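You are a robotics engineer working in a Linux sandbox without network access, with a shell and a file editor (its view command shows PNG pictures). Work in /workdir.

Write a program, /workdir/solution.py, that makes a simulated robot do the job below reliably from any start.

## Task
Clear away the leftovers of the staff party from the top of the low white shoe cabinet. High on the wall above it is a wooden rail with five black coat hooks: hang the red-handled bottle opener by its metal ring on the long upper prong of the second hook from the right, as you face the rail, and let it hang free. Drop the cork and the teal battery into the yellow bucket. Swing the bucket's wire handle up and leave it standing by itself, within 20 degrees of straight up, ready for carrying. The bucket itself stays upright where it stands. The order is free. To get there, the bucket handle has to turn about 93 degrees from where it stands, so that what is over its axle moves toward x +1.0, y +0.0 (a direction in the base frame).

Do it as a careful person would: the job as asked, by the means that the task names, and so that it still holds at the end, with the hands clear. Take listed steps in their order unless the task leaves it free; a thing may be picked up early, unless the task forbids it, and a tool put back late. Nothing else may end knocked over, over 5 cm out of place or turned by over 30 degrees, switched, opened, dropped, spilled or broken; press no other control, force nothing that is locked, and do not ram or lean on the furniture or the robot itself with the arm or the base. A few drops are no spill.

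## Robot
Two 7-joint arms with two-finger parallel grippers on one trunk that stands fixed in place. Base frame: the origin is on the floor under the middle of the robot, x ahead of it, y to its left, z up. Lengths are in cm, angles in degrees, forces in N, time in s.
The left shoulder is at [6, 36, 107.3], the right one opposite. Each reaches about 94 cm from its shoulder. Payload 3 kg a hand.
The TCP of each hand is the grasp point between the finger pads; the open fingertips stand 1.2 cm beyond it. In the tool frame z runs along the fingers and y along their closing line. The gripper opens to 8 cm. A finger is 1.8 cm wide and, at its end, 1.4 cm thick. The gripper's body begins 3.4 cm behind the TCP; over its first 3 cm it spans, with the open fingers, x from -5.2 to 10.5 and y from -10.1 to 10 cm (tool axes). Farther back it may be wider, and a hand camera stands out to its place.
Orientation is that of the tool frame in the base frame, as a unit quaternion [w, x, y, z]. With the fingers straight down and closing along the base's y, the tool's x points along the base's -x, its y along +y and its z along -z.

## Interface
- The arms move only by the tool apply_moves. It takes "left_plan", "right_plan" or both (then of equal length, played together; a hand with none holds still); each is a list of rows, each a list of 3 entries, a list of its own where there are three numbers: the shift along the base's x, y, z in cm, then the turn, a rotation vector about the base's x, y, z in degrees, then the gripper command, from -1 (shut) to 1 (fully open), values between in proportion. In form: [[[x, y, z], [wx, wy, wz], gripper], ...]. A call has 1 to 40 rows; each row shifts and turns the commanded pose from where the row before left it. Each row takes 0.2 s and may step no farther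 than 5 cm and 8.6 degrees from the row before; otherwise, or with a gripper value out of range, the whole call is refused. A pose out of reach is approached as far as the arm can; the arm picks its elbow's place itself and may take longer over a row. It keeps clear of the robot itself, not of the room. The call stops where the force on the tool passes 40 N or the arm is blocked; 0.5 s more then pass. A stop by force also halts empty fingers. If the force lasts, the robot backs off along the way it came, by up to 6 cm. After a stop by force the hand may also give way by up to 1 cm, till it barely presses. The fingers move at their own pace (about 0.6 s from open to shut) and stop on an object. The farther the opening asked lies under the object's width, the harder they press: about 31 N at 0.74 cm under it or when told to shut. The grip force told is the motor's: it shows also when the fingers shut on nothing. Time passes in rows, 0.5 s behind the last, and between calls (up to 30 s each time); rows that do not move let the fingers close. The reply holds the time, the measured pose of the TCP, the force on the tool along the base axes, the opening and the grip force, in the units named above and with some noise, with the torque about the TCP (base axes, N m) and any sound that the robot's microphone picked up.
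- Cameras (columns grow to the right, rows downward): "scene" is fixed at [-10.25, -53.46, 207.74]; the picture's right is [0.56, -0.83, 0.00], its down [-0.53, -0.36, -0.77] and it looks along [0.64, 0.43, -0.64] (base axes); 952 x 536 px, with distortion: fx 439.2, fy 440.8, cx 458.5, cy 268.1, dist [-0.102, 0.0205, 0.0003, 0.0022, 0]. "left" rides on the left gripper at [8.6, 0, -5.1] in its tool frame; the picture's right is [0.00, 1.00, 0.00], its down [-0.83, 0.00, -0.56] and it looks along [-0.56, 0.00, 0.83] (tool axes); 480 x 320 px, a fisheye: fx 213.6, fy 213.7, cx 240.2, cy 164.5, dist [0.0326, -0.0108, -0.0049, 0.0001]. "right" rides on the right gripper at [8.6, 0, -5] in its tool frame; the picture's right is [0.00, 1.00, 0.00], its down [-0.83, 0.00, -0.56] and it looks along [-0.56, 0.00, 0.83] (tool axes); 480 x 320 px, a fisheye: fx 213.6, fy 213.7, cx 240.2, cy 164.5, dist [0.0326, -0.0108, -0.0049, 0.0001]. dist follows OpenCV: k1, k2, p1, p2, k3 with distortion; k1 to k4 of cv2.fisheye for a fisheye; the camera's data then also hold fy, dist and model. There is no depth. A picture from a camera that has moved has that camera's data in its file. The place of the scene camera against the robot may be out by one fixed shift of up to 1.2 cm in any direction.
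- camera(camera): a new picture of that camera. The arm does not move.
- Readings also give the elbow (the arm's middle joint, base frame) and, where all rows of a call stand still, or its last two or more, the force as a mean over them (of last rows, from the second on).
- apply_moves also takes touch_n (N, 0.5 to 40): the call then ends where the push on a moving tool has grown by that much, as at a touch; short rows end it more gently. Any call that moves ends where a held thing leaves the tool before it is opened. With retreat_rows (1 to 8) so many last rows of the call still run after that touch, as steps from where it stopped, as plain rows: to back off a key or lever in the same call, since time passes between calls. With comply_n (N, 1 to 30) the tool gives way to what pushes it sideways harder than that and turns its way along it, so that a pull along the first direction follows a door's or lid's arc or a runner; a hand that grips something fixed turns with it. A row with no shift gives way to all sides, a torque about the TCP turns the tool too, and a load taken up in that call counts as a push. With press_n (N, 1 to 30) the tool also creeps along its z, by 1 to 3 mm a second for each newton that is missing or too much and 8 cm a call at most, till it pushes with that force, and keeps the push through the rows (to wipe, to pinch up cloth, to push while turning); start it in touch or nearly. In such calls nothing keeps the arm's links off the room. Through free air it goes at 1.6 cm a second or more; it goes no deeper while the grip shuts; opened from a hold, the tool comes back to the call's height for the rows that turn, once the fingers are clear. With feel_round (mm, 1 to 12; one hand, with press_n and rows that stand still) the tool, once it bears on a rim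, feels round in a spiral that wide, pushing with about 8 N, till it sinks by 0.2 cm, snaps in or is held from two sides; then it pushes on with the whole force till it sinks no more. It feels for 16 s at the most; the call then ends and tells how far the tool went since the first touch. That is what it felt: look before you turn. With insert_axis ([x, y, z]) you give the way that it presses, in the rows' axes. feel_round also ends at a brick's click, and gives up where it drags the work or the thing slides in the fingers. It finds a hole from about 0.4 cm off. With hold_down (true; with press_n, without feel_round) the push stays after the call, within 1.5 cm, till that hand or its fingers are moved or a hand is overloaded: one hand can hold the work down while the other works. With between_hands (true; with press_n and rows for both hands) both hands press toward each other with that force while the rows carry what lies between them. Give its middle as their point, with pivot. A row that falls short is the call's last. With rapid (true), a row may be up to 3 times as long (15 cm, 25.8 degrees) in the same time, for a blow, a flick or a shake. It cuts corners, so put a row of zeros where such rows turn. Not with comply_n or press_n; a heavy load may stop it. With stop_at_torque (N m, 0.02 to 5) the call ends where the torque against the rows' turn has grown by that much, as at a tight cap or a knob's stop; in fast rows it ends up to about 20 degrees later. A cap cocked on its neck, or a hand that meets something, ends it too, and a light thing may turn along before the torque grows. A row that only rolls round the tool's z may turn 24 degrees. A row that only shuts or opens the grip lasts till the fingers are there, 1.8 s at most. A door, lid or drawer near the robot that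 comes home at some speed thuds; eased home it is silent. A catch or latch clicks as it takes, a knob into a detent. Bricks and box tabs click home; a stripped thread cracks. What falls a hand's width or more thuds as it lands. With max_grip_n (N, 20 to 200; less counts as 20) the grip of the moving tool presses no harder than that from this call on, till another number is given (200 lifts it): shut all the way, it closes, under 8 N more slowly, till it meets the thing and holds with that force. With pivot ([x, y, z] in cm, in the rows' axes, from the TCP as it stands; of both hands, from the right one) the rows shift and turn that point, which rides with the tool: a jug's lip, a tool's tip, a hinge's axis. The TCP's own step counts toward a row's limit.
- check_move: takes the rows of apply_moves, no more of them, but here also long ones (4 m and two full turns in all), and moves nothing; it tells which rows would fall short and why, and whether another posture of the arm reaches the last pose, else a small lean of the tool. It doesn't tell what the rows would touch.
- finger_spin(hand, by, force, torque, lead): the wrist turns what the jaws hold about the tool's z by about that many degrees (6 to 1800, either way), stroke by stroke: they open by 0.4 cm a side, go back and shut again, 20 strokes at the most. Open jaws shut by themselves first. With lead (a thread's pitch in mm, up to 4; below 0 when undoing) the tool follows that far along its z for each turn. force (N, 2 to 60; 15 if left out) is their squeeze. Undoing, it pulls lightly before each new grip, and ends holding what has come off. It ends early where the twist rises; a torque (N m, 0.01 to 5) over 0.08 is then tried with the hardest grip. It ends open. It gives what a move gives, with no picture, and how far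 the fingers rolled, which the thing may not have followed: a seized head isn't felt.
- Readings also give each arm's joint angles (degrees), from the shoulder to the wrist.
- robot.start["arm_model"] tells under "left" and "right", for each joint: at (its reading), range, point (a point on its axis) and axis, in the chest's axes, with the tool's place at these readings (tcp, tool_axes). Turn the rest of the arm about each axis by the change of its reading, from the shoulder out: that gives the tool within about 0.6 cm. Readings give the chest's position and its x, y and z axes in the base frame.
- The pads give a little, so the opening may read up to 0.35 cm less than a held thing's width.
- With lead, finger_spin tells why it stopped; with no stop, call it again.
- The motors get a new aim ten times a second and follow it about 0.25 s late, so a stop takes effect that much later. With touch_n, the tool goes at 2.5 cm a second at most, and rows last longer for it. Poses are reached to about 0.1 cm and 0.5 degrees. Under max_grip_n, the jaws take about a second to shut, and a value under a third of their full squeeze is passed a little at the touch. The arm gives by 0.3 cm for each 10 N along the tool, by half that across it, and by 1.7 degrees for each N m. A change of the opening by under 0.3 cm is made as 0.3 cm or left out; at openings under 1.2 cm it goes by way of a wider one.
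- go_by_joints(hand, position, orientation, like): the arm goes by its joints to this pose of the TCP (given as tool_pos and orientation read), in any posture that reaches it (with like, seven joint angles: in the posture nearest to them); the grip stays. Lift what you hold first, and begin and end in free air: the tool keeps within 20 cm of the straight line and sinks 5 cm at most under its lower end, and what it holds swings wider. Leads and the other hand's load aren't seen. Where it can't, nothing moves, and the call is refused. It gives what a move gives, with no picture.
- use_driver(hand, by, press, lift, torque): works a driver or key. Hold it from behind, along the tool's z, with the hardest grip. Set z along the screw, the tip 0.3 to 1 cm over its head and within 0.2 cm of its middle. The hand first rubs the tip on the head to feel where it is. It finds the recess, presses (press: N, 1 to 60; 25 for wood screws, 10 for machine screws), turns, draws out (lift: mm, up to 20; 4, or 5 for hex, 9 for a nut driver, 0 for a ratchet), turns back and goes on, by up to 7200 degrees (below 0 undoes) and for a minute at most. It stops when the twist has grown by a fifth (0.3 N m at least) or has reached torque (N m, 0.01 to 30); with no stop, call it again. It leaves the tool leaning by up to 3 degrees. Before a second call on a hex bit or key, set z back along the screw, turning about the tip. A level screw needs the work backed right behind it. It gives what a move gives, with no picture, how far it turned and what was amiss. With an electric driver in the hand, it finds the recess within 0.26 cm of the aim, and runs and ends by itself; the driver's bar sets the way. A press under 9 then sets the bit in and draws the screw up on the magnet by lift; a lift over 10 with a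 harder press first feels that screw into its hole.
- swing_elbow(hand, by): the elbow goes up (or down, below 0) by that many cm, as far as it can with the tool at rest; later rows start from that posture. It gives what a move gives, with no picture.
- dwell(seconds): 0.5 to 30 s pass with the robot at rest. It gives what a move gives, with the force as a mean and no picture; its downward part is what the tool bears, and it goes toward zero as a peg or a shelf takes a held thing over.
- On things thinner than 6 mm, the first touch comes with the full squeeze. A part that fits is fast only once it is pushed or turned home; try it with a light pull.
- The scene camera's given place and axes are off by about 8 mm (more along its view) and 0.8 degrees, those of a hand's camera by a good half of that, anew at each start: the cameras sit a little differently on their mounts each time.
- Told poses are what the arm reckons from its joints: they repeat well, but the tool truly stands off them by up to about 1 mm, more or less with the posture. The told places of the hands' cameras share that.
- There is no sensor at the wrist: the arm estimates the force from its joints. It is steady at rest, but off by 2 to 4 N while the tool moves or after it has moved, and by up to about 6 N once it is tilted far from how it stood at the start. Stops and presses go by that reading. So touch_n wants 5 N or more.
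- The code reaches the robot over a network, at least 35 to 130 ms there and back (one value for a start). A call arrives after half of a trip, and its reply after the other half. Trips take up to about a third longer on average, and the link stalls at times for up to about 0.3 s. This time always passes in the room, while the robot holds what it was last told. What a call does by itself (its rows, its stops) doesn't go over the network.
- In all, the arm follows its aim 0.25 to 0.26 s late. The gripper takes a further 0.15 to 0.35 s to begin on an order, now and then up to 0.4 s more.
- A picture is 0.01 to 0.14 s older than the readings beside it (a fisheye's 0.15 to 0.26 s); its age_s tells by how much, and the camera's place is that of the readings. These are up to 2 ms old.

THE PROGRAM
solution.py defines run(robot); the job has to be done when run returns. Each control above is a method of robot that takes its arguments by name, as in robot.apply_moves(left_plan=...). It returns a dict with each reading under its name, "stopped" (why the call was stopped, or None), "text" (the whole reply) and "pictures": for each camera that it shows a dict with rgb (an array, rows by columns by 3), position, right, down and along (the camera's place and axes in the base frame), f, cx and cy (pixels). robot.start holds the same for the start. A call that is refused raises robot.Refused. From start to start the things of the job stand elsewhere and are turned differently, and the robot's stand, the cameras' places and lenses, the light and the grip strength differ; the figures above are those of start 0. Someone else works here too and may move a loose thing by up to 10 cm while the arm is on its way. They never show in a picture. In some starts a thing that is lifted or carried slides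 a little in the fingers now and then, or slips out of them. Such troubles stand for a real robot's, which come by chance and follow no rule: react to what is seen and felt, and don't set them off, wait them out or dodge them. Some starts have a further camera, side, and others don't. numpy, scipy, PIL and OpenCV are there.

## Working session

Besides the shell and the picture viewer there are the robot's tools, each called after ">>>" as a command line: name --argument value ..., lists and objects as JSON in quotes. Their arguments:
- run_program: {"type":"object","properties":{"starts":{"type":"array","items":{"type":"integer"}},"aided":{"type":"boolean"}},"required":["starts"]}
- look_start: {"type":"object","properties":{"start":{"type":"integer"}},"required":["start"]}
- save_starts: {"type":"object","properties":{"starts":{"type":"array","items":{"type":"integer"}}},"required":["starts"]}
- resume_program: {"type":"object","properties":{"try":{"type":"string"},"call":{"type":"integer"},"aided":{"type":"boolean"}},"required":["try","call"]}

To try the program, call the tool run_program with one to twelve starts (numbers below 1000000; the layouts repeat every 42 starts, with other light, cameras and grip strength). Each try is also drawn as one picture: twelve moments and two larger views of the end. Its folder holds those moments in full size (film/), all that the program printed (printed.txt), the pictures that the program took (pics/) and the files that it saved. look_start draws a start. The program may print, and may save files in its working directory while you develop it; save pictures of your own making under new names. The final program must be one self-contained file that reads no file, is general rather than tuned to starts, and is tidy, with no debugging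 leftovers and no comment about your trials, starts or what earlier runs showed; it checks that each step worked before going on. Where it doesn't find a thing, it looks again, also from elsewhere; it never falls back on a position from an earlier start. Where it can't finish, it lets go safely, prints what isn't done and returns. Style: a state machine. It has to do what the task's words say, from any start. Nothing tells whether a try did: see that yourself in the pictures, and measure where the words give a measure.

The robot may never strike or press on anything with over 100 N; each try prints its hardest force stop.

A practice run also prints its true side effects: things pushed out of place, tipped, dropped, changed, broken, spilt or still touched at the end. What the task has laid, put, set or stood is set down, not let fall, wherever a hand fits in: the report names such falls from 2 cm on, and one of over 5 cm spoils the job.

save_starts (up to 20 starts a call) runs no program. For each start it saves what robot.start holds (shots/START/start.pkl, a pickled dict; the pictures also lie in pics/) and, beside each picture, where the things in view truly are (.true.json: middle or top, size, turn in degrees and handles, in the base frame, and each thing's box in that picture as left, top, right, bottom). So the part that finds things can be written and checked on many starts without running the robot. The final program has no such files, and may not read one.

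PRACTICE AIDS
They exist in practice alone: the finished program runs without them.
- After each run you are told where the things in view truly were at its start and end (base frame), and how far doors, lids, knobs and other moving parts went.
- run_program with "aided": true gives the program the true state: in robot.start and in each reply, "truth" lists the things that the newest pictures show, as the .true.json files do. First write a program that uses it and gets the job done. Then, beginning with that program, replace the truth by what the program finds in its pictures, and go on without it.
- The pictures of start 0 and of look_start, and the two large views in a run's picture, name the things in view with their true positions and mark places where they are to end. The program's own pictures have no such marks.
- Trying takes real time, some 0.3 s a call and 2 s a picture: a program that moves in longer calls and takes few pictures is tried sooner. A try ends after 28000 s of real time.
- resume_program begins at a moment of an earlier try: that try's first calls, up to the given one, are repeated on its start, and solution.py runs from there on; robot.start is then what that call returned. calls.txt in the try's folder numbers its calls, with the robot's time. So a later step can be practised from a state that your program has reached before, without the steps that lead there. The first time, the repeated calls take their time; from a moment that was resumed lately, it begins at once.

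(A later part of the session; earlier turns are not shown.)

```bash
cd /workdir; cat src/f_plans.py; cat runs/014_start36/log.txt | cut -c1-220 | tail -n +150
```

```text
# ---------------------------------------------------------------- families of poses
# Each is a function from values to poses and their costs, with the values' low and high ends.

DOWN = np.diag([-1.0, 1.0, -1.0])       # fingers down, closing along y, camera toward -x
GRASP_OPENING = 4.6
RAKE_GAP, RAKE_STROKE = 1.8, 5.0        # how far from a thing a push begins, and how far it takes it


def tool_axes(yaw, lean, pitch):
    """Fingers down, camera toward yaw; pitch tips them that way, lean tilts their closing line."""
    return turn(UP, yaw + 180) @ turn([1, 0, 0], lean) @ turn([0, 1, 0], pitch) @ DOWN


def cylinder_grasps(thing):
    """Grasps on the cork or the battery, standing or lying."""
    radius, length = CYLINDERS[thing.name]
    standing = abs(thing.along[2]) > 0.7

    def make(values):
        yaw, lean, pitch, depth, short = values.T
        cost = (lean / 14) ** 2 + (pitch / 50) ** 2 + (short / 0.6) ** 2
        if standing:
            point = thing.centre + (length / 2 - depth)[:, None] * UP
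            cost += np.maximum(0, 1.5 + radius * np.abs(np.radians(lean)) - depth) ** 2 * 1.5
        else:
            yaw = bearing(thing.along) + 180 * (yaw > 0)
            point = thing.centre + (depth - 1.2)[:, None] * thing.along + 0.3 * UP
            cost += (depth - 1.2) ** 2
        rot = tool_axes(yaw, lean, pitch)
        return point - short[:, None] * rot[:, :, 2], rot, cost

    return make, (-180, -22, -65, 0.4, 0), (180, 22, 65, 2.0, 0.8)


def opener_grasps(thing, ranges, weight):
    """Grasps on the opener's handle: flip, lean, pitch, place along it, height over its axis."""

    def make(values):
        flip, lean, pitch, along, lift = values.T
        rot = tool_axes(bearing(thing.along) + 180 * (flip > 0), lean, pitch)
        point = thing.centre + along[:, None] * thing.along + lift[:, None] * UP
        return point, rot, (lean / 10) ** 2 + (lift / 0.7) ** 2 + weight(pitch, along)

    return (make, *np.array(ranges).T)


def any_opener_grasp(thing):
    return opener_grasps(thing, [(-1, 1), (-15, 15), (-45, 45), (-4.5, -0.5), (0.2, 0.85)],
                         lambda pitch, along: (pitch / 35) ** 2 + ((along + 2.5) / 2.5) ** 2)


def hanging_grasp(thing, tilt=34, place=-4.4):
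    """The ring stands out ahead of the fingers, before the hand's camera."""
    return opener_grasps(thing, [(-1, -1), (-3, 3), (tilt - 4, tilt + 4), (place - 0.2, place + 0.2), (0.5, 0.8)],
                         lambda pitch, along: ((pitch - tilt) / 5) ** 2)


def raking_grasp(thing):
    """A grasp for hanging in which the ring stands out farther."""
    return hanging_grasp(thing, 47, -5.4)


def laying_places(room, rest, held, shoulder):
    """Poses that put a thing, held like this, on a free part of the cabinet as it rested before."""

    def make(values):
        u, v, spin = values.T
        axes = turn(UP, spin) @ rest.axes
        centre = room.place(np.column_stack([u, v, np.full_like(u, rest.centre[2])]))
        points = centre[:, None] + np.linspace(-7, 7, 5)[:, None] * axes[:, None, :, 0]
        cramped = np.maximum(0, 1 - room.distance(points, ("cabinet",)).min(1) / 8)
        far = np.linalg.norm((centre - shoulder)[:, :2], axis=1) / 62
        rot = axes @ held.axes.T
        return centre - rot @ held.centre, rot, 20 * cramped ** 2 + far ** 4 + BARRED * ~room.on_top(points, -3).all(1)

    return make, (-CABINET[0], -CABINET[1] / 2, -180), (0, CABINET[1] / 2, 180)


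def dropping_places(room):
    """Poses in or over the bucket's mouth; the deeper and the nearer to its middle the better."""

    def make(values):
        yaw, lean, pitch, side, off, depth = values.T
        p = room.bucket + off[:, None] * heading(side) + (RIM_HEIGHT - depth)[:, None] * UP
        return p, tool_axes(yaw, lean, pitch), (off / 6) ** 2 + ((9 - depth) / 7) ** 2 + (pitch / 60) ** 2

    return make, (-180, -20, -60, -180, 0, -3), (180, 20, 60, 180, 8, 9)


def threading_poses(room, ring_at, held):
    """Poses that bring the held opener's ring to a point of the prong, across it."""

    def make(values):
        yaw, rise, roll = values.T
        axes = turn(UP, room.yaw + yaw) @ turn([0, 1, 0], -rise) @ turn([1, 0, 0], roll)
        rot = axes @ held.axes.T
        askew = np.degrees(np.arccos(axes[:, :, 2] @ prong_way(room)))
        cost = (askew / 14) ** 2 + (yaw / 25) ** 2 + ((rise - 55) / 10) ** 2
        return ring_at - rot @ (held.centre + RING * held.along), rot, cost

    return make, (-40, 35, -35), (40, 66, 35)


def dragging_poses(room, thing):
    """Poses that set the lower one of the open fingers into the opener's ring, and a way to pull."""
    balls = hand_balls(8)
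    butt, ferrule = (thing.centre + along * thing.along for along, _ in (HANDLE[1], HANDLE[-1]))

    def make(values):
        yaw, lean, pitch, veer, pull = values.T
        rot = tool_axes(yaw, lean, pitch)
        finger = 0.6 * rot[:, :, 2] - 4.7 * np.sign(rot[:, 2:, 1]) * rot[:, :, 1]
        height = TOP + 0.3 + np.abs(rot[:, 2]) @ [0.9, 0.7, 0.6]
        p = (thing.ring() - 0.25 * thing.along) * [1, 1, 0] + height[:, None] * UP - finger
        gap = segment_distance(p[:, None] + balls[:, :3] @ rot.transpose(0, 2, 1), butt, ferrule) - balls[:, 3]
        cost = ((np.abs(lean) - 5) / 3) ** 2 + (pitch / 50) ** 2 + (veer / 35) ** 2
        end = thing.ring() - pull[:, None] * heading(room.yaw + veer)
        return p, rot, cost + 20 * np.maximum(0, 2 - gap.min(1)) + (12 - pull) / 2 + BARRED * ~room.on_top(end, -7)

    return make, (-180, -10, -30, -50, 4), (180, 10, 48, 50, 12)


def raking_poses(room, thing, held, shoulder):
    """Poses that set the side of the held opener's ring beside a cylinder, and a way to push."""
    (radius, length), skip = CYLINDERS[thing.name], ("cabinet", thing.name)

    def make(values):
        way, skew, dip, roll, side, along = values.T
        side, normal = np.sign(side), heading(way + skew)
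        axes = turn(UP, way + skew - 90 * side) @ turn([0, 1, 0], dip) @ turn([1, 0, 0], roll)
        extent = radius + np.abs(normal @ thing.along) * (length / 2 - radius / 2) + RING_BAR
        bar = thing.centre * [1, 1, 0] + (TOP + 1.1) * UP - extent[:, None] * normal - RAKE_GAP * heading(way)
        centre = bar - along[:, None] * axes[:, :, 0] - (side * RING_SIDE[3][1])[:, None] * axes[:, :, 1]
        rot = axes @ held.axes.T
        end = thing.centre + RAKE_STROKE * heading(way)
        gain = np.linalg.norm(thing.centre - shoulder) - np.linalg.norm(end - shoulder, axis=1)
        cost = 8 - 2 * gain + (skew / 18) ** 2 + (dip / 40) ** 2 + ((along - 5.2) / 0.7) ** 2
        stuck = (room.distance(end, skip) < min(room.distance(thing.centre, skip), 3.0)) | (gain < 0.5)
        return centre - rot @ held.centre, rot, cost + BARRED * stuck

    return make, (-180, -33, -5, -50, -1, 4.8), (180, 33, 40, 50, 1, 6.1)


def swinging_poses(room, angles, values):
    """Poses in which the flat side of the shut fingers bears on the handle's grip at these angles."""
    first_pitch, last_pitch, yaw, flip = np.transpose(values)
    pitch = first_pitch + np.clip(1 - angles / BAIL_REST, 0, 1) * (last_pitch - first_pitch)
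    rot = tool_axes(bearing(-room.bail_way), 0 * pitch, 90 - pitch)
    # Until they are over the rim, the fingertips may pass the grip by little only.
    beyond = np.interp(pitch, (20, 50), (0.75, 1.6)) + np.interp(angles, (55, 70), (1.0, 0.0))
    beyond = np.minimum(beyond, 1.6) - 1.2 * np.abs(np.sin(np.radians(yaw)))
    tip = room.bail_point(angles) - 2.0 * rot[..., 0] + beyond[..., None] * rot[..., 2]
    rot = rot @ turn([1, 0, 0], yaw) @ turn(UP, 180.0 * (flip > 0))
    return tip - 1.2 * rot[..., 2], rot


def swings(room, first_angle):
    """Ways to swing the handle up, each given by its first pose."""

    def make(values):
        cost = ((values[:, :3] - [28, 70, 0]) / [18, 18, 18]) ** 2
        return (*swinging_poses(room, np.full(len(values), first_angle), values), cost.sum(1))

    return make, (5, 50, -40, -1), (58, 95, 40, 1)


def prong_way(room):
    """From the prong's bend toward its tip."""
    return np.sin(np.radians(PRONG_SLOPE)) * UP - np.cos(np.radians(PRONG_SLOPE)) * room.ahead


      plan cylinder_grasps right ('5.4', [180.0, -0.3, -39.6, 1.2, 0.5], [22, 96, -17, 62, 5, -14, 24])
      plan raking_poses right ('7.9', [-93.0, 10.9, 20.2, 4.0, -0.7, 5.7], [17, 75, -4, 95, -6, -19, -162])
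      see battery None (1)
      held [6.38 0.18 8.78] was [6.48 0.13 9.21] [-0.1  -0.01 -0.21]
      see battery None (1)
      held [6.35 0.2  8.79] was [6.38 0.18 8.78] [-0.14 -0.13 -0.19]
      plan cylinder_grasps right ('5.4', [-180.0, -0.4, -39.5, 1.1, 0.5], [22, 96, -16, 62, 8, -14, 21])
      plan raking_poses right ('7.9', [-91.6, 10.3, 21.0, 9.4, -0.2, 5.6], [20, 77, -7, 94, -7, -19, -162])
      see battery None (1)
      held [6.28 0.12 8.93] was [6.35 0.2  8.79] [-0.04 -0.   -0.31]
      see battery None (1)
      held [6.26 0.17 8.89] was [6.28 0.12 8.93] [-0.06 -0.05 -0.1 ]
      plan cylinder_grasps right ('5.4', [180.0, 0.9, -39.5, 1.2, 0.6], [20, 95, -15, 63, 4, -15, 23])
      plan raking_poses right ('7.9', [-94.5, 12.7, 23.0, 8.4, -0.6, 5.7], [24, 77, -10, 95, -4, -19, -161])
      see battery None (1)
      held [6.43 0.1  9.24] was [6.26 0.17 8.89] [ 0.14 -0.04 -0.56]
      see battery None (1)
      held [6.32 0.17 8.87] was [6.43 0.1  9.24] [-0.08 -0.05 -0.27]
      plan cylinder_grasps right ('5.4', [180.0, -0.3, -39.5, 1.2, 0.6], [22, 96, -17, 62, 5, -14, 24])
      plan raking_poses right ('7.9', [-95.0, 13.2, 20.5, 4.8, -0.8, 5.7], [26, 78, -12, 94, -2, -19, -163])
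      see battery None (1)
      held [6.42 0.11 9.28] was [6.32 0.17 8.87] [ 0.15 -0.09 -0.7 ]
      see battery None (1)
      held [6.27 0.11 9.08] was [6.42 0.11 9.28] [-0.04 -0.03 -0.41]
      plan cylinder_grasps right ('5.4', [180.0, 0.6, -39.4, 1.2, 0.5], [21, 96, -16, 62, 4, -14, 23])
      plan raking_poses right ('7.9', [-94.1, 12.8, 22.6, 9.8, -0.5, 5.7], [16, 75, -3, 95, -8, -19, -162])
      see battery None (1)
      held [6.34 0.13 8.94] was [6.27 0.11 9.08] [-0.01 -0.   -0.21]
      see battery None (1)
      held [6.36 0.14 8.75] was [6.34 0.13 8.94] [-0.13 -0.1  -0.11]
      plan cylinder_grasps right ('5.4', [-180.0, 0.1, -39.3, 1.3, 0.5], [21, 96, -16, 62, 4, -14, 24])
      plan raking_poses right ('7.9', [-94.6, 12.9, 21.0, 8.7, -0.2, 5.8], [21, 77, -8, 94, -6, -20, -161])
      see battery None (1)
      held [6.46 0.08 9.38] was [6.36 0.14 8.75] [ 0.27  0.01 -0.55]
      plan cylinder_grasps right ('5.3', [-180.0, 0.7, -39.4, 1.2, 0.4], [20, 96, -13, 62, 9, -14, 17])
      plan raking_poses right ('7.9', [-95.5, 12.1, 21.5, 1.3, -0.5, 5.8], [17, 76, -4, 96, -6, -20, -159])
      see battery None (1)
      held [6.32 0.15 8.77] was [6.46 0.08 9.38] [-0.17 -0.02 -0.13]
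      plan cylinder_grasps right ('5.4', [-180.0, -0.5, -39.4, 1.2, 0.4], [22, 96, -17, 62, 5, -14, 24])
      plan raking_poses right ('7.9', [-92.2, 11.6, 22.2, 12.1, -0.9, 5.6], [15, 76, -2, 94, -9, -19, -163])
      see battery None (1)
      held [6.3  0.15 8.91] was [6.32 0.15 8.77] [-0.08 -0.05 -0.16]
      see battery None (1)
      held [6.33 0.15 8.78] was [6.3  0.15 8.91] [-0.11 -0.09 -0.11]
      plan cylinder_grasps right ('5.4', [180.0, 0.2, -39.6, 1.2, 0.5], [21, 96, -16, 62, 4, -15, 24])
      plan raking_poses right ('7.9', [-94.0, 11.9, 21.2, 6.7, -0.4, 5.8], [24, 77, -10, 94, -3, -19, -162])
      see battery None (1)
      held [6.4  0.09 9.39] was [6.33 0.15 8.78] [ 0.26 -0.03 -0.73]
      plan cylinder_grasps right ('5.4', [-180.0, 0.0, -39.3, 1.2, 0.5], [21, 96, -16, 62, 5, -14, 22])
      plan raking_poses right ('7.9', [-95.1, 13.0, 22.1, 3.6, -0.9, 5.7], [15, 75, -2, 96, -8, -18, -162])
      see battery None (1)
      held [6.33 0.14 8.81] was [6.4  0.09 9.39] [-0.08 -0.1  -0.05]
      plan cylinder_grasps right ('5.4', [-179.8, 0.4, -39.4, 1.2, 0.6], [21, 96, -16, 62, 3, -14, 24])
      plan raking_poses right ('7.9', [-94.4, 13.4, 22.6, 7.8, -0.7, 5.7], [21, 76, -8, 95, -7, -18, -162])
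      see battery None (1)
      held [6.4  0.1  9.32] was [6.33 0.14 8.81] [ 0.21  0.05 -0.52]
      plan cylinder_grasps right ('5.4', [180.0, 2.6, -39.4, 1.3, 0.5], [18, 96, -13, 62, 1, -15, 23])
      plan raking_poses right ('8.0', [-95.1, 12.3, 22.0, 1.8, -0.4, 5.7], [17, 76, -5, 95, -8, -20, -158])
      see battery None (1)
      held [6.28 0.12 8.82] was [6.4  0.1  9.32] [-0.13 -0.08 -0.08]
      plan cylinder_grasps right ('5.4', [180.0, -0.1, -39.4, 1.2, 0.6], [21, 96, -16, 62, 6, -14, 22])
      plan raking_poses right ('7.9', [-94.6, 12.6, 21.2, 2.6, -0.4, 5.7], [28, 78, -14, 94, -4, -19, -159])
      see battery None (1)
      held [6.39 0.12 9.3 ] was [6.28 0.12 8.82] [ 0.15 -0.07 -0.62]
      see battery None (1)
      held [6.36 0.1  9.36] was [6.39 0.12 9.3 ] [ 0.13 -0.12 -0.65]
[287|560s|cpu 155] hang opener right
      plan threading_poses right ('1.4', [1.6, 49.2, -1.2], [47, 3, -18, 74, -84, 29, -102])
      held [6.27 0.06 9.44] was [6.36 0.1  9.36] [ 0.33 -0.12  0.4 ]
      stop: stopped in row 3 (right hand): the force on the tool changed by as much as was asked; the commanded pose now l [0.4 0.4 1.3]
[301|584s|cpu 158] check_hook opener right
[305|591s|cpu 159] locate battery right
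      see battery None (1)
      see battery None (1)
      see battery None (1)
      see battery None (1)
[325|618s|cpu 163] check_bucket battery right
      bucket 1 ('err', array([0.03, 0.08]))
check_bucket: the battery does not show in the bucket
[332|625s|cpu 165] recover battery right
[334|629s|cpu 165] locate battery right
      see battery None (1)
      see battery None (1)
      see battery None (1)
[348|650s|cpu 168] check_bucket battery right
      bucket 1 ('err', array([ 0.21, -0.05]))
check_bucket: the battery does not show in the bucket
[355|658s|cpu 170] recover battery right
[357|662s|cpu 170] locate battery right
      see battery None (1)
      see battery None (1)
      see battery None (1)
[372|686s|cpu 172] check_bucket battery right
      bucket 1 ('err', array([0.14, 0.03]))
check_bucket: the battery does not show in the bucket
[378|692s|cpu 174] recover battery right
[380|696s|cpu 174] swing handle right
      bucket 1 ('err', array([-0.05, -0.09]))
      bucket 2 ('err', array([ 0.  , -0.13]))
      bail [-180.   93.] 93.0
      plan swings right ('0.6', [27.6, 70.5, -1.6, -0.6], [78, 71, -22, 75, -72, 41, -45])
[398|736s|cpu 176] check_handle handle right
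      bucket 1 ('err', array([ 0.11, -0.04]))
      bail [-180.    3.] 2.8
[404|746s|cpu 176] finish None right
Not done: the battery is not in the bucket.
END cpu 177 put_off lay_down lay_down
```

```bash
cd /workdir; cat src/g_job.py
```

```text
# ---------------------------------------------------------------- the job

class Job:
    """The state machine: each state is a method that returns the next one."""

    GOALS = {"battery": "the battery is not in the bucket", "cork": "the cork is not in the bucket",
             "opener": "the opener does not hang on its hook", "handle": "the bucket's handle does not stand up"}

    def __init__(self, robot):
        self.body = Body(robot)
        self.eyes = Eyes(self.body)
        self.room = None
        self.open = list(self.GOALS)    # what is still to do, in the order in which it is tried
        self.tries = {"battery": 9, "cork": 9, "opener": 16, "handle": 4}
        self.goal = None
        self.plan = None                # the grasp that is being made
        self.rest = None                # the held thing as it rested on the cabinet
        self.ready = False              # whether the opener is grasped for hanging
        self.setbacks = 0               # troubles since the thing in the hand was picked up
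        self.tip = self.hanger = None   # the prong's tip and the hand that goes there

    def run(self):
        state = self.orient
        while state:
            try:
                state = state()
            except Trouble as trouble:
                print("%s: %s" % (state.__name__, trouble))
                state = {self.orient: self.finish, self.recover: self.let_go, self.let_go: self.finish,
                         self.finish: None}.get(state, self.recover)
        for goal in self.open:
            print("Not done: %s." % self.GOALS[goal])

    # -- helpers

    def go(self, plan, opening):
        """Takes an empty hand to where a plan's approach begins."""
        if self.body.hand != plan.hand:
            self.body.park()
        if abs(self.body.opening[plan.hand] - opening) > 0.1:
            self.body.grip(plan.hand, opening)
        self.body.travel(plan.hand, plan.before)

    def move(self, poses, step=2.5, **options):
        stopped = self.body.glide(self.body.hand, poses, step, **options)
        if stopped:
            raise Trouble(stopped)

    def entry(self, plan):
        """The shift from a planned pose back to where its approach begins."""
        arm = self.body.arms[plan.hand]
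        return arm.pose(plan.before)[0][0] - arm.pose(plan.q)[0][0]

    def way_in(self, plan, name=None):
        """The posture from which the open fingers slide onto a grasp, or None."""
        _, closing, fingers = plan.rot.T
        up = unit(UP - closing[2] * closing)
        ways = np.array([-fingers, unit(up - fingers), up])
        return self.body.back_off(plan, 7 * ways, GRASP_OPENING, (name or self.goal, "load"))

    def notice(self, pictures):
        """Updates the places of the things on the cabinet that show in the pictures."""
        for name in self.open:
            if name != "handle" and not (self.body.held and name == self.goal):
                thing = find_thing(pictures, self.room, name, self.room.things.get(name))
                if thing:
                    self.room.things[name] = thing

    def view_bucket(self):
        """Looks into the bucket from above and updates its place."""
        picture = self.eyes.look(self.room.bucket + 8 * UP, (0, 180), (-82, 8), (42, 6))
        bucket = find_bucket([picture])
        if bucket is not None:
            self.room.bucket = bucket
        return picture

    def achieved(self):
        self.open.remove(self.goal)
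        return self.choose

    # -- states: finding

    def orient(self):
        """Finds the bucket and the cabinet, turning the hands' cameras about if need be."""
        body, pictures = self.body, self.eyes.first
        homes = {hand: body.pose(hand) for hand in HANDS}
        for yaw in (25, -25, 50, -50, None):
            bucket = find_bucket(pictures)
            self.room = None if bucket is None else find_cabinet(pictures, bucket)
            if self.room or yaw is None:
                break
            pictures = []
            for hand, (p, rot) in homes.items():
                body.glide(hand, [(p + [-8, 0, -8], turn(UP, yaw) @ rot)])
                pictures.append(self.eyes.snap(hand))
                body.glide(hand, [(p, rot)])
        if self.room is None:
            raise Trouble("the cabinet with the bucket is not to be seen")
        body.room, self.room.bucket = self.room, bucket
        self.notice(pictures)
        return self.survey

    def survey(self):
        """Measures bucket and cabinet from nearer by."""
        room = self.room
        middle = room.place([-CABINET[0] / 2, 0, TOP + 5])
        side = np.sign(room.local(room.bucket)[1])
        pictures = [self.eyes.look(middle, (side * azimuth, 25), (-55, 12), (50, 6), (0, 180))
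                    for azimuth in (10, 60)]
        bucket = find_bucket(pictures)
        if bucket is not None:
            room.bucket = bucket
        measured = find_cabinet(pictures, room.bucket, room)
        if measured:
            room.settle(*measured.origin[:2], measured.yaw)
        self.notice(pictures)
        return self.choose

    def choose(self):
        """Takes up the first open goal that has tries left."""
        self.goal = next((goal for goal in self.open if self.tries[goal] > 0), None)
        if self.goal is None:
            return self.finish
        self.tries[self.goal] -= 1
        if self.goal == "handle":
            return self.swing
        return self.find_hook if self.goal == "opener" and self.tip is None else self.locate

    def locate(self):
        """Looks for the thing where it was last, then all over the cabinet, then where it belongs."""
        room, name = self.room, self.goal
        known = room.things.get(name)
        side = np.sign(room.local(room.bucket)[1])
        places = [room.place([-CABINET[0] / 2, side * v, TOP]) for v in (-24, -6, 33)]
        for place, distance in ([(known.centre, 26)] if known else []) + [(place, 40) for place in places]:
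            towards = 0 if distance == 26 else 50 * np.sign((room.bucket - place) @ room.left)
            first = self.eyes.look(place, (towards, 45), (-58, 14), (distance, 5))
            thing = find_thing([first], room, name, known)
            if thing:
                azimuth = (bearing(thing.centre - first.position) - room.yaw + 180) % 360 - 180
                second = self.eyes.look(thing.centre, (azimuth + side * 65, 40), (-58, 14), (24, 5))
                thing = find_thing([first, second], room, name)
            if thing:
                self.notice([first, second])
                room.things[name] = thing
                return self.reach
        room.things.pop(name, None)
        self.tries[name] -= 2
        return self.check_hook if name == "opener" else self.check_bucket

    def find_hook(self):
        """Counts the hooks from below, then takes the bearings of the second prong from the right."""
        room, eyes = self.room, self.eyes
        shift = self.body.random.uniform(-6, 6, 2) * (self.tries["opener"] < 15)
        picture = eyes.look(room.place([-8, shift[0], 168 + shift[1]]), (0, 15), (30, 8), (38, 6), (180, 15))
        row = row_of_five(prong_tips(picture, room), room)
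        if row is None:
            raise Trouble("the five hooks are not to be seen")
        tip, sights = row[1], []
        hand = min(HANDS, key=lambda hand: np.linalg.norm(self.body.arms[hand].shoulder - tip))
        for azimuth in (0, -35, 35):
            picture = eyes.look(tip, (azimuth + shift[0], 18), (35, 10), (19, 5), (180, 25), hand)
            tips = prong_tips(picture, room)
            sights += [(picture.position, seen) for seen in tips if np.linalg.norm(seen - tip) < 2.5][:1]
        if len(sights) < 3 or crossing(sights)[1] > 0.2:
            raise Trouble("the bearings of the prong do not agree")
        self.tip, self.hanger = crossing(sights)[0], hand
        return self.locate

    # -- states: picking up

    def left_over(self):
        """The cork and the battery, as far as they are known to be on the cabinet."""
        return [name for name in CYLINDERS if name in self.open and name in self.room.things]

    def useful_grasp(self):
        """The family of grasps with which the opener can do what is to be done with it."""
        return raking_grasp if self.left_over() else hanging_grasp

    def best_grasp(self, thing):
        """A family of grasps on the thing and the best plan in it (None if there is none)."""
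        rules = {"approach": lambda plan: self.way_in(plan, thing.name), "opening": GRASP_OPENING, "skip": (thing.name, "load")}
        if thing.name != "opener":
            return cylinder_grasps, self.body.search_both(*cylinder_grasps(thing), **rules)
        plan = self.body.search(self.hanger, *self.useful_grasp()(thing), **rules)
        if plan:
            return self.useful_grasp(), plan
        return any_opener_grasp, self.body.search_both(*any_opener_grasp(thing), **rules)

    def reach(self):
        """Goes before the thing and looks at it once more, until it lies where it was expected."""
        body, room, name = self.body, self.room, self.goal
        for _ in range(4):
            thing = room.things[name]
            family, plan = self.best_grasp(thing)
            if plan is None:
                return self.drag if name == "opener" else self.put_off
            self.go(plan, GRASP_OPENING)
            seen = find_thing([self.eyes.snap(plan.hand)], room, name, thing)
            if seen is None:
                raise Trouble("the %s is no longer where it was" % name)
            room.things[name], self.ready = seen, family is self.useful_grasp()
            moved = np.linalg.norm(seen.centre - thing.centre) + 5 * np.linalg.norm(seen.along - thing.along)
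            p, rot, _ = family(seen)[0](plan.values[None])
            path = line(p[0] + self.entry(plan), rot[0], -self.entry(plan))
            if moved < 1.5 and body.trace(plan.hand, plan.before, path, GRASP_OPENING, (name,), 0.3) is not None:
                self.plan = plan._replace(p=p[0], rot=rot[0])
                return self.grasp
            if moved < 0.35:
                self.plan = plan
                return self.grasp
        raise Trouble("the %s does not keep its place" % name)

    def grasp(self):
        """Shuts the fingers on the thing and lifts it."""
        body, plan, name = self.body, self.plan, self.goal
        outside = (plan.p + self.entry(plan), plan.rot)
        self.move([outside])
        touched = body.glide(plan.hand, [(plan.p, plan.rot)], 1.0, touch_n=8)
        if touched or not 1.4 < body.grip(plan.hand, 0) < 3.0:
            body.grip(plan.hand, GRASP_OPENING)
            self.move([outside])
            raise Trouble("the fingers missed the %s" % name)
        self.rest, self.setbacks = self.room.things.pop(name), 0
        body.held = self.rest.seen_from(*body.pose(plan.hand))
        body.held.centre[1] *= name == "opener"
        self.move([(plan.p + 0.7 * UP, plan.rot), outside], 1.5)
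        return self.carry_on()

    def carry_on(self):
        if self.goal != "opener":
            return self.drop
        return self.rake if self.ready else self.lay_down

    def put_off(self):
        """Leaves a thing that cannot be grasped now until the others are out of its way."""
        self.open.remove(self.goal)
        self.open.insert(len(self.open) - ("handle" in self.open), self.goal)
        self.tries[self.goal] -= 1
        return self.choose

    def drag(self):
        """Hooks a finger into the ring of an opener that cannot be grasped and draws it off the wall."""
        body, thing = self.body, self.room.things["opener"]
        rules = {"opening": 8, "skip": ("opener",), "need": 0.5}

        def pull(plan):
            return -plan.values[-1] * heading(self.room.yaw + plan.values[-2])

        def approach(plan):
            if body.back_off(plan, pull(plan), **rules) is None:
                return None
            return body.back_off(plan, 4 * UP, **rules)

        plan = body.search_both(*dragging_poses(self.room, thing), approach, want=1.0, **rules)
        if plan is None:
            return self.put_off
        self.go(plan, 8)
        body.glide(plan.hand, [(plan.p - 0.6 * UP, plan.rot)], 0.3, touch_n=6)
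        p, rot = body.pose(plan.hand)
        if p[2] < plan.p[2] + 0.1:
            body.glide(plan.hand, [(p + pull(plan), rot)], 0.5, touch_n=15)
            thing.centre = thing.centre + pull(plan) / 2
        body.shift(plan.hand, 5 * UP, 1.0)
        return self.choose

    def rake(self):
        """Pushes a cork or battery that is out of reach nearer, with the ring of the held opener."""
        body, room, hand = self.body, self.room, self.body.hand

        def look(name):
            """Updates the places of the thing and the opener; tells whether they were as expected."""
            picture, thing, held = self.eyes.snap(hand), room.things[name], body.held
            room.things[name] = find_thing([picture], room, name, thing) or thing
            body.held = find_held_opener(picture, *body.pose(hand), held) or held
            return (np.linalg.norm(room.things[name].centre - thing.centre) < 0.5
                    and np.linalg.norm(body.held.ring() - held.ring()) < 0.5)

        def push(plan):
            return (RAKE_GAP + RAKE_STROKE) * heading(plan.values[0])

        for name in self.left_over():
            def approach(plan):
                if body.back_off(plan, push(plan), skip=(name,)) is None:
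                    return None
                return body.back_off(plan, 6 * UP, skip=(name,))

            for _ in range(20):
                grasp = self.best_grasp(room.things[name])[1]
                if grasp and grasp.cost < EASY:
                    break
                plan = body.search(hand, *raking_poses(room, room.things[name], body.held, body.arms[hand].shoulder),
                                   approach, skip=(name,), need=0.45, want=1.0)
                if plan is None:
                    break
                body.travel(hand, plan.before)
                if look(name):
                    body.glide(hand, [(plan.p, plan.rot)], 0.5, touch_n=7)
                    body.shift(hand, push(plan), 0.4, touch_n=8)
                    body.shift(hand, 6 * UP - 0.2 * push(plan), 1.0)
                    look(name)
        return self.hang

    def lay_down(self):
        """Puts the thing back on the cabinet; the opener so that it can be grasped for hanging."""
        body, room, hand = self.body, self.room, self.body.hand
        rules, plan = {"skip": ("load",), "need": 0.4, "want": 1.2}, None

        def approach(plan):
            return body.back_off(plan, 5 * UP, skip=("load",))

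        if self.goal == "opener":
            grasps, low, high = self.useful_grasp()(self.rest)
            p, rot, _ = grasps((low + high)[None] / 2)
            wanted = self.rest.seen_from(p[0], rot[0])
            shoulder = body.arms[self.hanger].shoulder

            def can_lay(next_grasp):
                nonlocal plan
                make = laying_places(room, self.rest, body.held, shoulder)[0]
                if self.way_in(next_grasp) is not None:
                    plan = body.search(hand, make, next_grasp.values, next_grasp.values, approach, count=1, **rules)
                return plan and plan.before

            body.search(self.hanger, *laying_places(room, self.rest, wanted, shoulder), can_lay,
                        opening=GRASP_OPENING, skip=("load",))
        plan = plan or body.search(hand, *laying_places(room, self.rest, body.held, body.arms[hand].shoulder),
                                   approach, **rules)
        if plan is None:
            raise Trouble("no place to lay the %s down" % self.goal)
        body.travel(hand, plan.before)
        self.move([(plan.p + 1.5 * UP, plan.rot)], 1.0, touch_n=7)
        body.glide(hand, [(plan.p - 0.6 * UP, plan.rot)], 0.25, touch_n=6)
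        room.things[self.goal] = body.held.moved(*body.pose(hand))
        body.held = None
        body.grip(hand, GRASP_OPENING)
        body.shift(hand, 6 * UP)
        return self.choose

    # -- states: the bucket

    def drop(self):
        """Lowers the thing into the bucket and lets it go there."""
        body, room, hand = self.body, self.room, self.body.hand

        def approach(plan):
            return body.back_off(plan, (plan.values[-1] + 8) * UP, skip=("hollow",), need=1.0)

        for _ in range(3):
            plan = body.search(hand, *dropping_places(room), approach, skip=("hollow",), need=1.4, want=3.0)
            if plan is None:
                raise Trouble("the bucket is out of reach")
            body.travel(hand, plan.before)
            bucket = find_bucket([self.eyes.snap(hand)])
            if bucket is not None and np.linalg.norm(bucket - room.bucket) < 1.3:
                break
            self.view_bucket()
        if body.width(hand) < 1.0:
            raise Trouble("the %s has slipped out" % self.goal)
        self.move([(plan.p, plan.rot)], 1.0, touch_n=8)
        body.held = None
        body.grip(hand, 6)
        self.move([(plan.p + self.entry(plan), plan.rot)])
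        return self.check_bucket

    def check_bucket(self):
        """Looks whether the thing lies in the bucket."""
        if shows_in_bucket(self.view_bucket(), self.room, self.goal):
            return self.achieved()
        picture = self.eyes.look(self.room.bucket, (0, 180), (-84, 6), (42, 5))
        if shows_in_bucket(picture, self.room, self.goal):
            return self.achieved()
        raise Trouble("the %s does not show in the bucket" % self.goal)

    def swing(self):
        """Pushes the handle's grip from below along its arc until it stands straight up."""
        body, room = self.body, self.room
        room.bail_angle, angles = BAIL_REST, np.r_[100:-1:-4.0, -1.0]
        front = self.eyes.look(room.bail_point(BAIL_REST), (0, 60), (-35, 20), (32, 6))
        bucket = find_bucket([front, self.view_bucket()])
        room.bucket = room.bucket if bucket is None else bucket
        seen = find_bail(front, room, bearing(room.bail_way) + np.arange(-45, 46), [BAIL_REST])
        if seen is None:
            raise Trouble("the handle's grip does not show on the near side")
        room.bail_way = heading(seen[0])

        def arc(plan, angles):
            return list(zip(*swinging_poses(room, angles, np.tile(plan.values, (len(angles), 1)))))

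        def approach(plan):
            if body.trace(plan.hand, plan.q, arc(plan, angles[1:]), 0, ("bail", "hollow"), 0.0) is None:
                return None
            ways = [unit(room.bail_way - plan.rot[:, 2])] + [heading(seen[0] + veer) for veer in (55, -55, 80, -80)]
            return body.back_off(plan, np.array(ways) * [[4], [5], [5], [7], [7]], 0, ("bail",))

        plan = body.search_both(*swings(room, angles[0]), approach, opening=0, skip=("bail",), need=0.2, want=0.6)
        if plan is None:
            raise Trouble("the handle is out of reach")
        self.go(plan, 0)
        self.move(arc(plan, angles), 0.6)
        room.bail_angle = 0.0
        p, rot = arc(plan, np.array([9.0]))[0]
        self.move([(p, rot), (p + 6 * unit(room.bail_way - rot[:, 2]), rot)], 0.8)
        return self.check_handle

    def check_handle(self):
        """Measures from above how the handle stands, once it has had time to fall."""
        room = self.room
        self.body.grip(self.body.hand, 8)
        self.body.call(self.body.robot.dwell, seconds=3)
        for azimuth in (0, 90):
            picture = self.eyes.look(room.bail_point(0), (azimuth, 180), (-84, 6), (22, 5))
            bucket = find_bucket([picture])
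            room.bucket = room.bucket if bucket is None else bucket
            seen = find_bail(picture, room, [bearing(room.bail_way)], np.arange(-40, 41))
            if seen and abs(seen[1]) < 14:
                return self.achieved()
        raise Trouble("the handle has not stayed up")

    # -- states: the hook

    def hang(self):
        """Threads the ring onto the prong, and lets go once a light pull shows that it is on."""
        body, room, hand = self.body, self.room, self.body.hand
        way = prong_way(room)
        seat = self.tip - 3.3 * way
        for _ in range(4):
            expected = body.held
            plan = body.search(hand, *threading_poses(room, seat, expected),
                               lambda plan: body.back_off(plan, 9 * way, skip=("load",)), skip=("load",))
            if plan is None:
                return self.lay_down
            body.travel(hand, plan.before)
            held = find_held_opener(self.eyes.snap(hand), *body.pose(hand), expected)
            if held is None:
                raise Trouble("the opener does not show in the fingers")
            body.held = held
            if np.linalg.norm(held.ring() - expected.ring()) < 0.8:
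                break
        p = seat - plan.rot @ held.ring()
        outside = (p + 8 * way, plan.rot)
        self.move([(p + 5.5 * way, plan.rot)], 1.0)
        body.glide(hand, [(p, plan.rot)], 0.5, touch_n=7)
        reached = body.pose(hand)[0]
        if np.linalg.norm(reached - p) < 1.0:
            pull = -plan.rot @ held.along
            caught = body.shift(hand, 2.0 * pull, 0.2, touch_n=5.5)
            if caught and body.width(hand) > 1.0 and (body.pose(hand)[0] - reached) @ pull < 1.7:
                body.held = None
                body.grip(hand, 5.5)
                body.shift(hand, -8 * plan.rot[:, 2], 1.5)
                return self.check_hook
            body.glide(hand, [(reached, plan.rot)], 0.5)
        self.move([outside], 0.5)
        raise Trouble("the ring did not go onto the prong")

    def check_hook(self):
        """Looks whether the opener hangs from the upper prong."""
        for azimuth in (0, 25):
            picture = self.eyes.look(self.tip - 8 * UP, (azimuth, 20), (0, 25), (25, 6))
            if shows_on_hook(picture, self.room, self.tip):
                return self.achieved()
        raise Trouble("the opener does not show on the hook")

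    # -- states: troubles and the end

    def recover(self):
        """Goes on with a thing that is still held; else gets the hand free for a new try."""
        body, hand = self.body, self.body.hand
        body.call(body.robot.dwell, seconds=2)
        if body.held and body.width(hand) > 1.0:
            self.setbacks += 1
            if self.setbacks > 5:
                return self.let_go
            return self.carry_on() if self.setbacks <= 3 else self.lay_down
        if body.held:
            self.room.things[self.goal], body.held = self.rest, None
        if hand:
            body.grip(hand, max(body.opening[hand], GRASP_OPENING))
        return self.choose

    def let_go(self):
        """Lowers a thing that can be brought nowhere until it touches, and opens the fingers."""
        body = self.body
        if body.held:
            p, rot = body.pose(body.hand)
            body.glide(body.hand, [(p * [1, 1, 0] + TOP * UP, rot)], 0.5, touch_n=7)
            body.held = None
            body.grip(body.hand, GRASP_OPENING)
            body.shift(body.hand, 6 * UP)
        return self.choose

    def finish(self):
        self.body.park()
        return None


def run(robot):
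    Job(robot).run()
```

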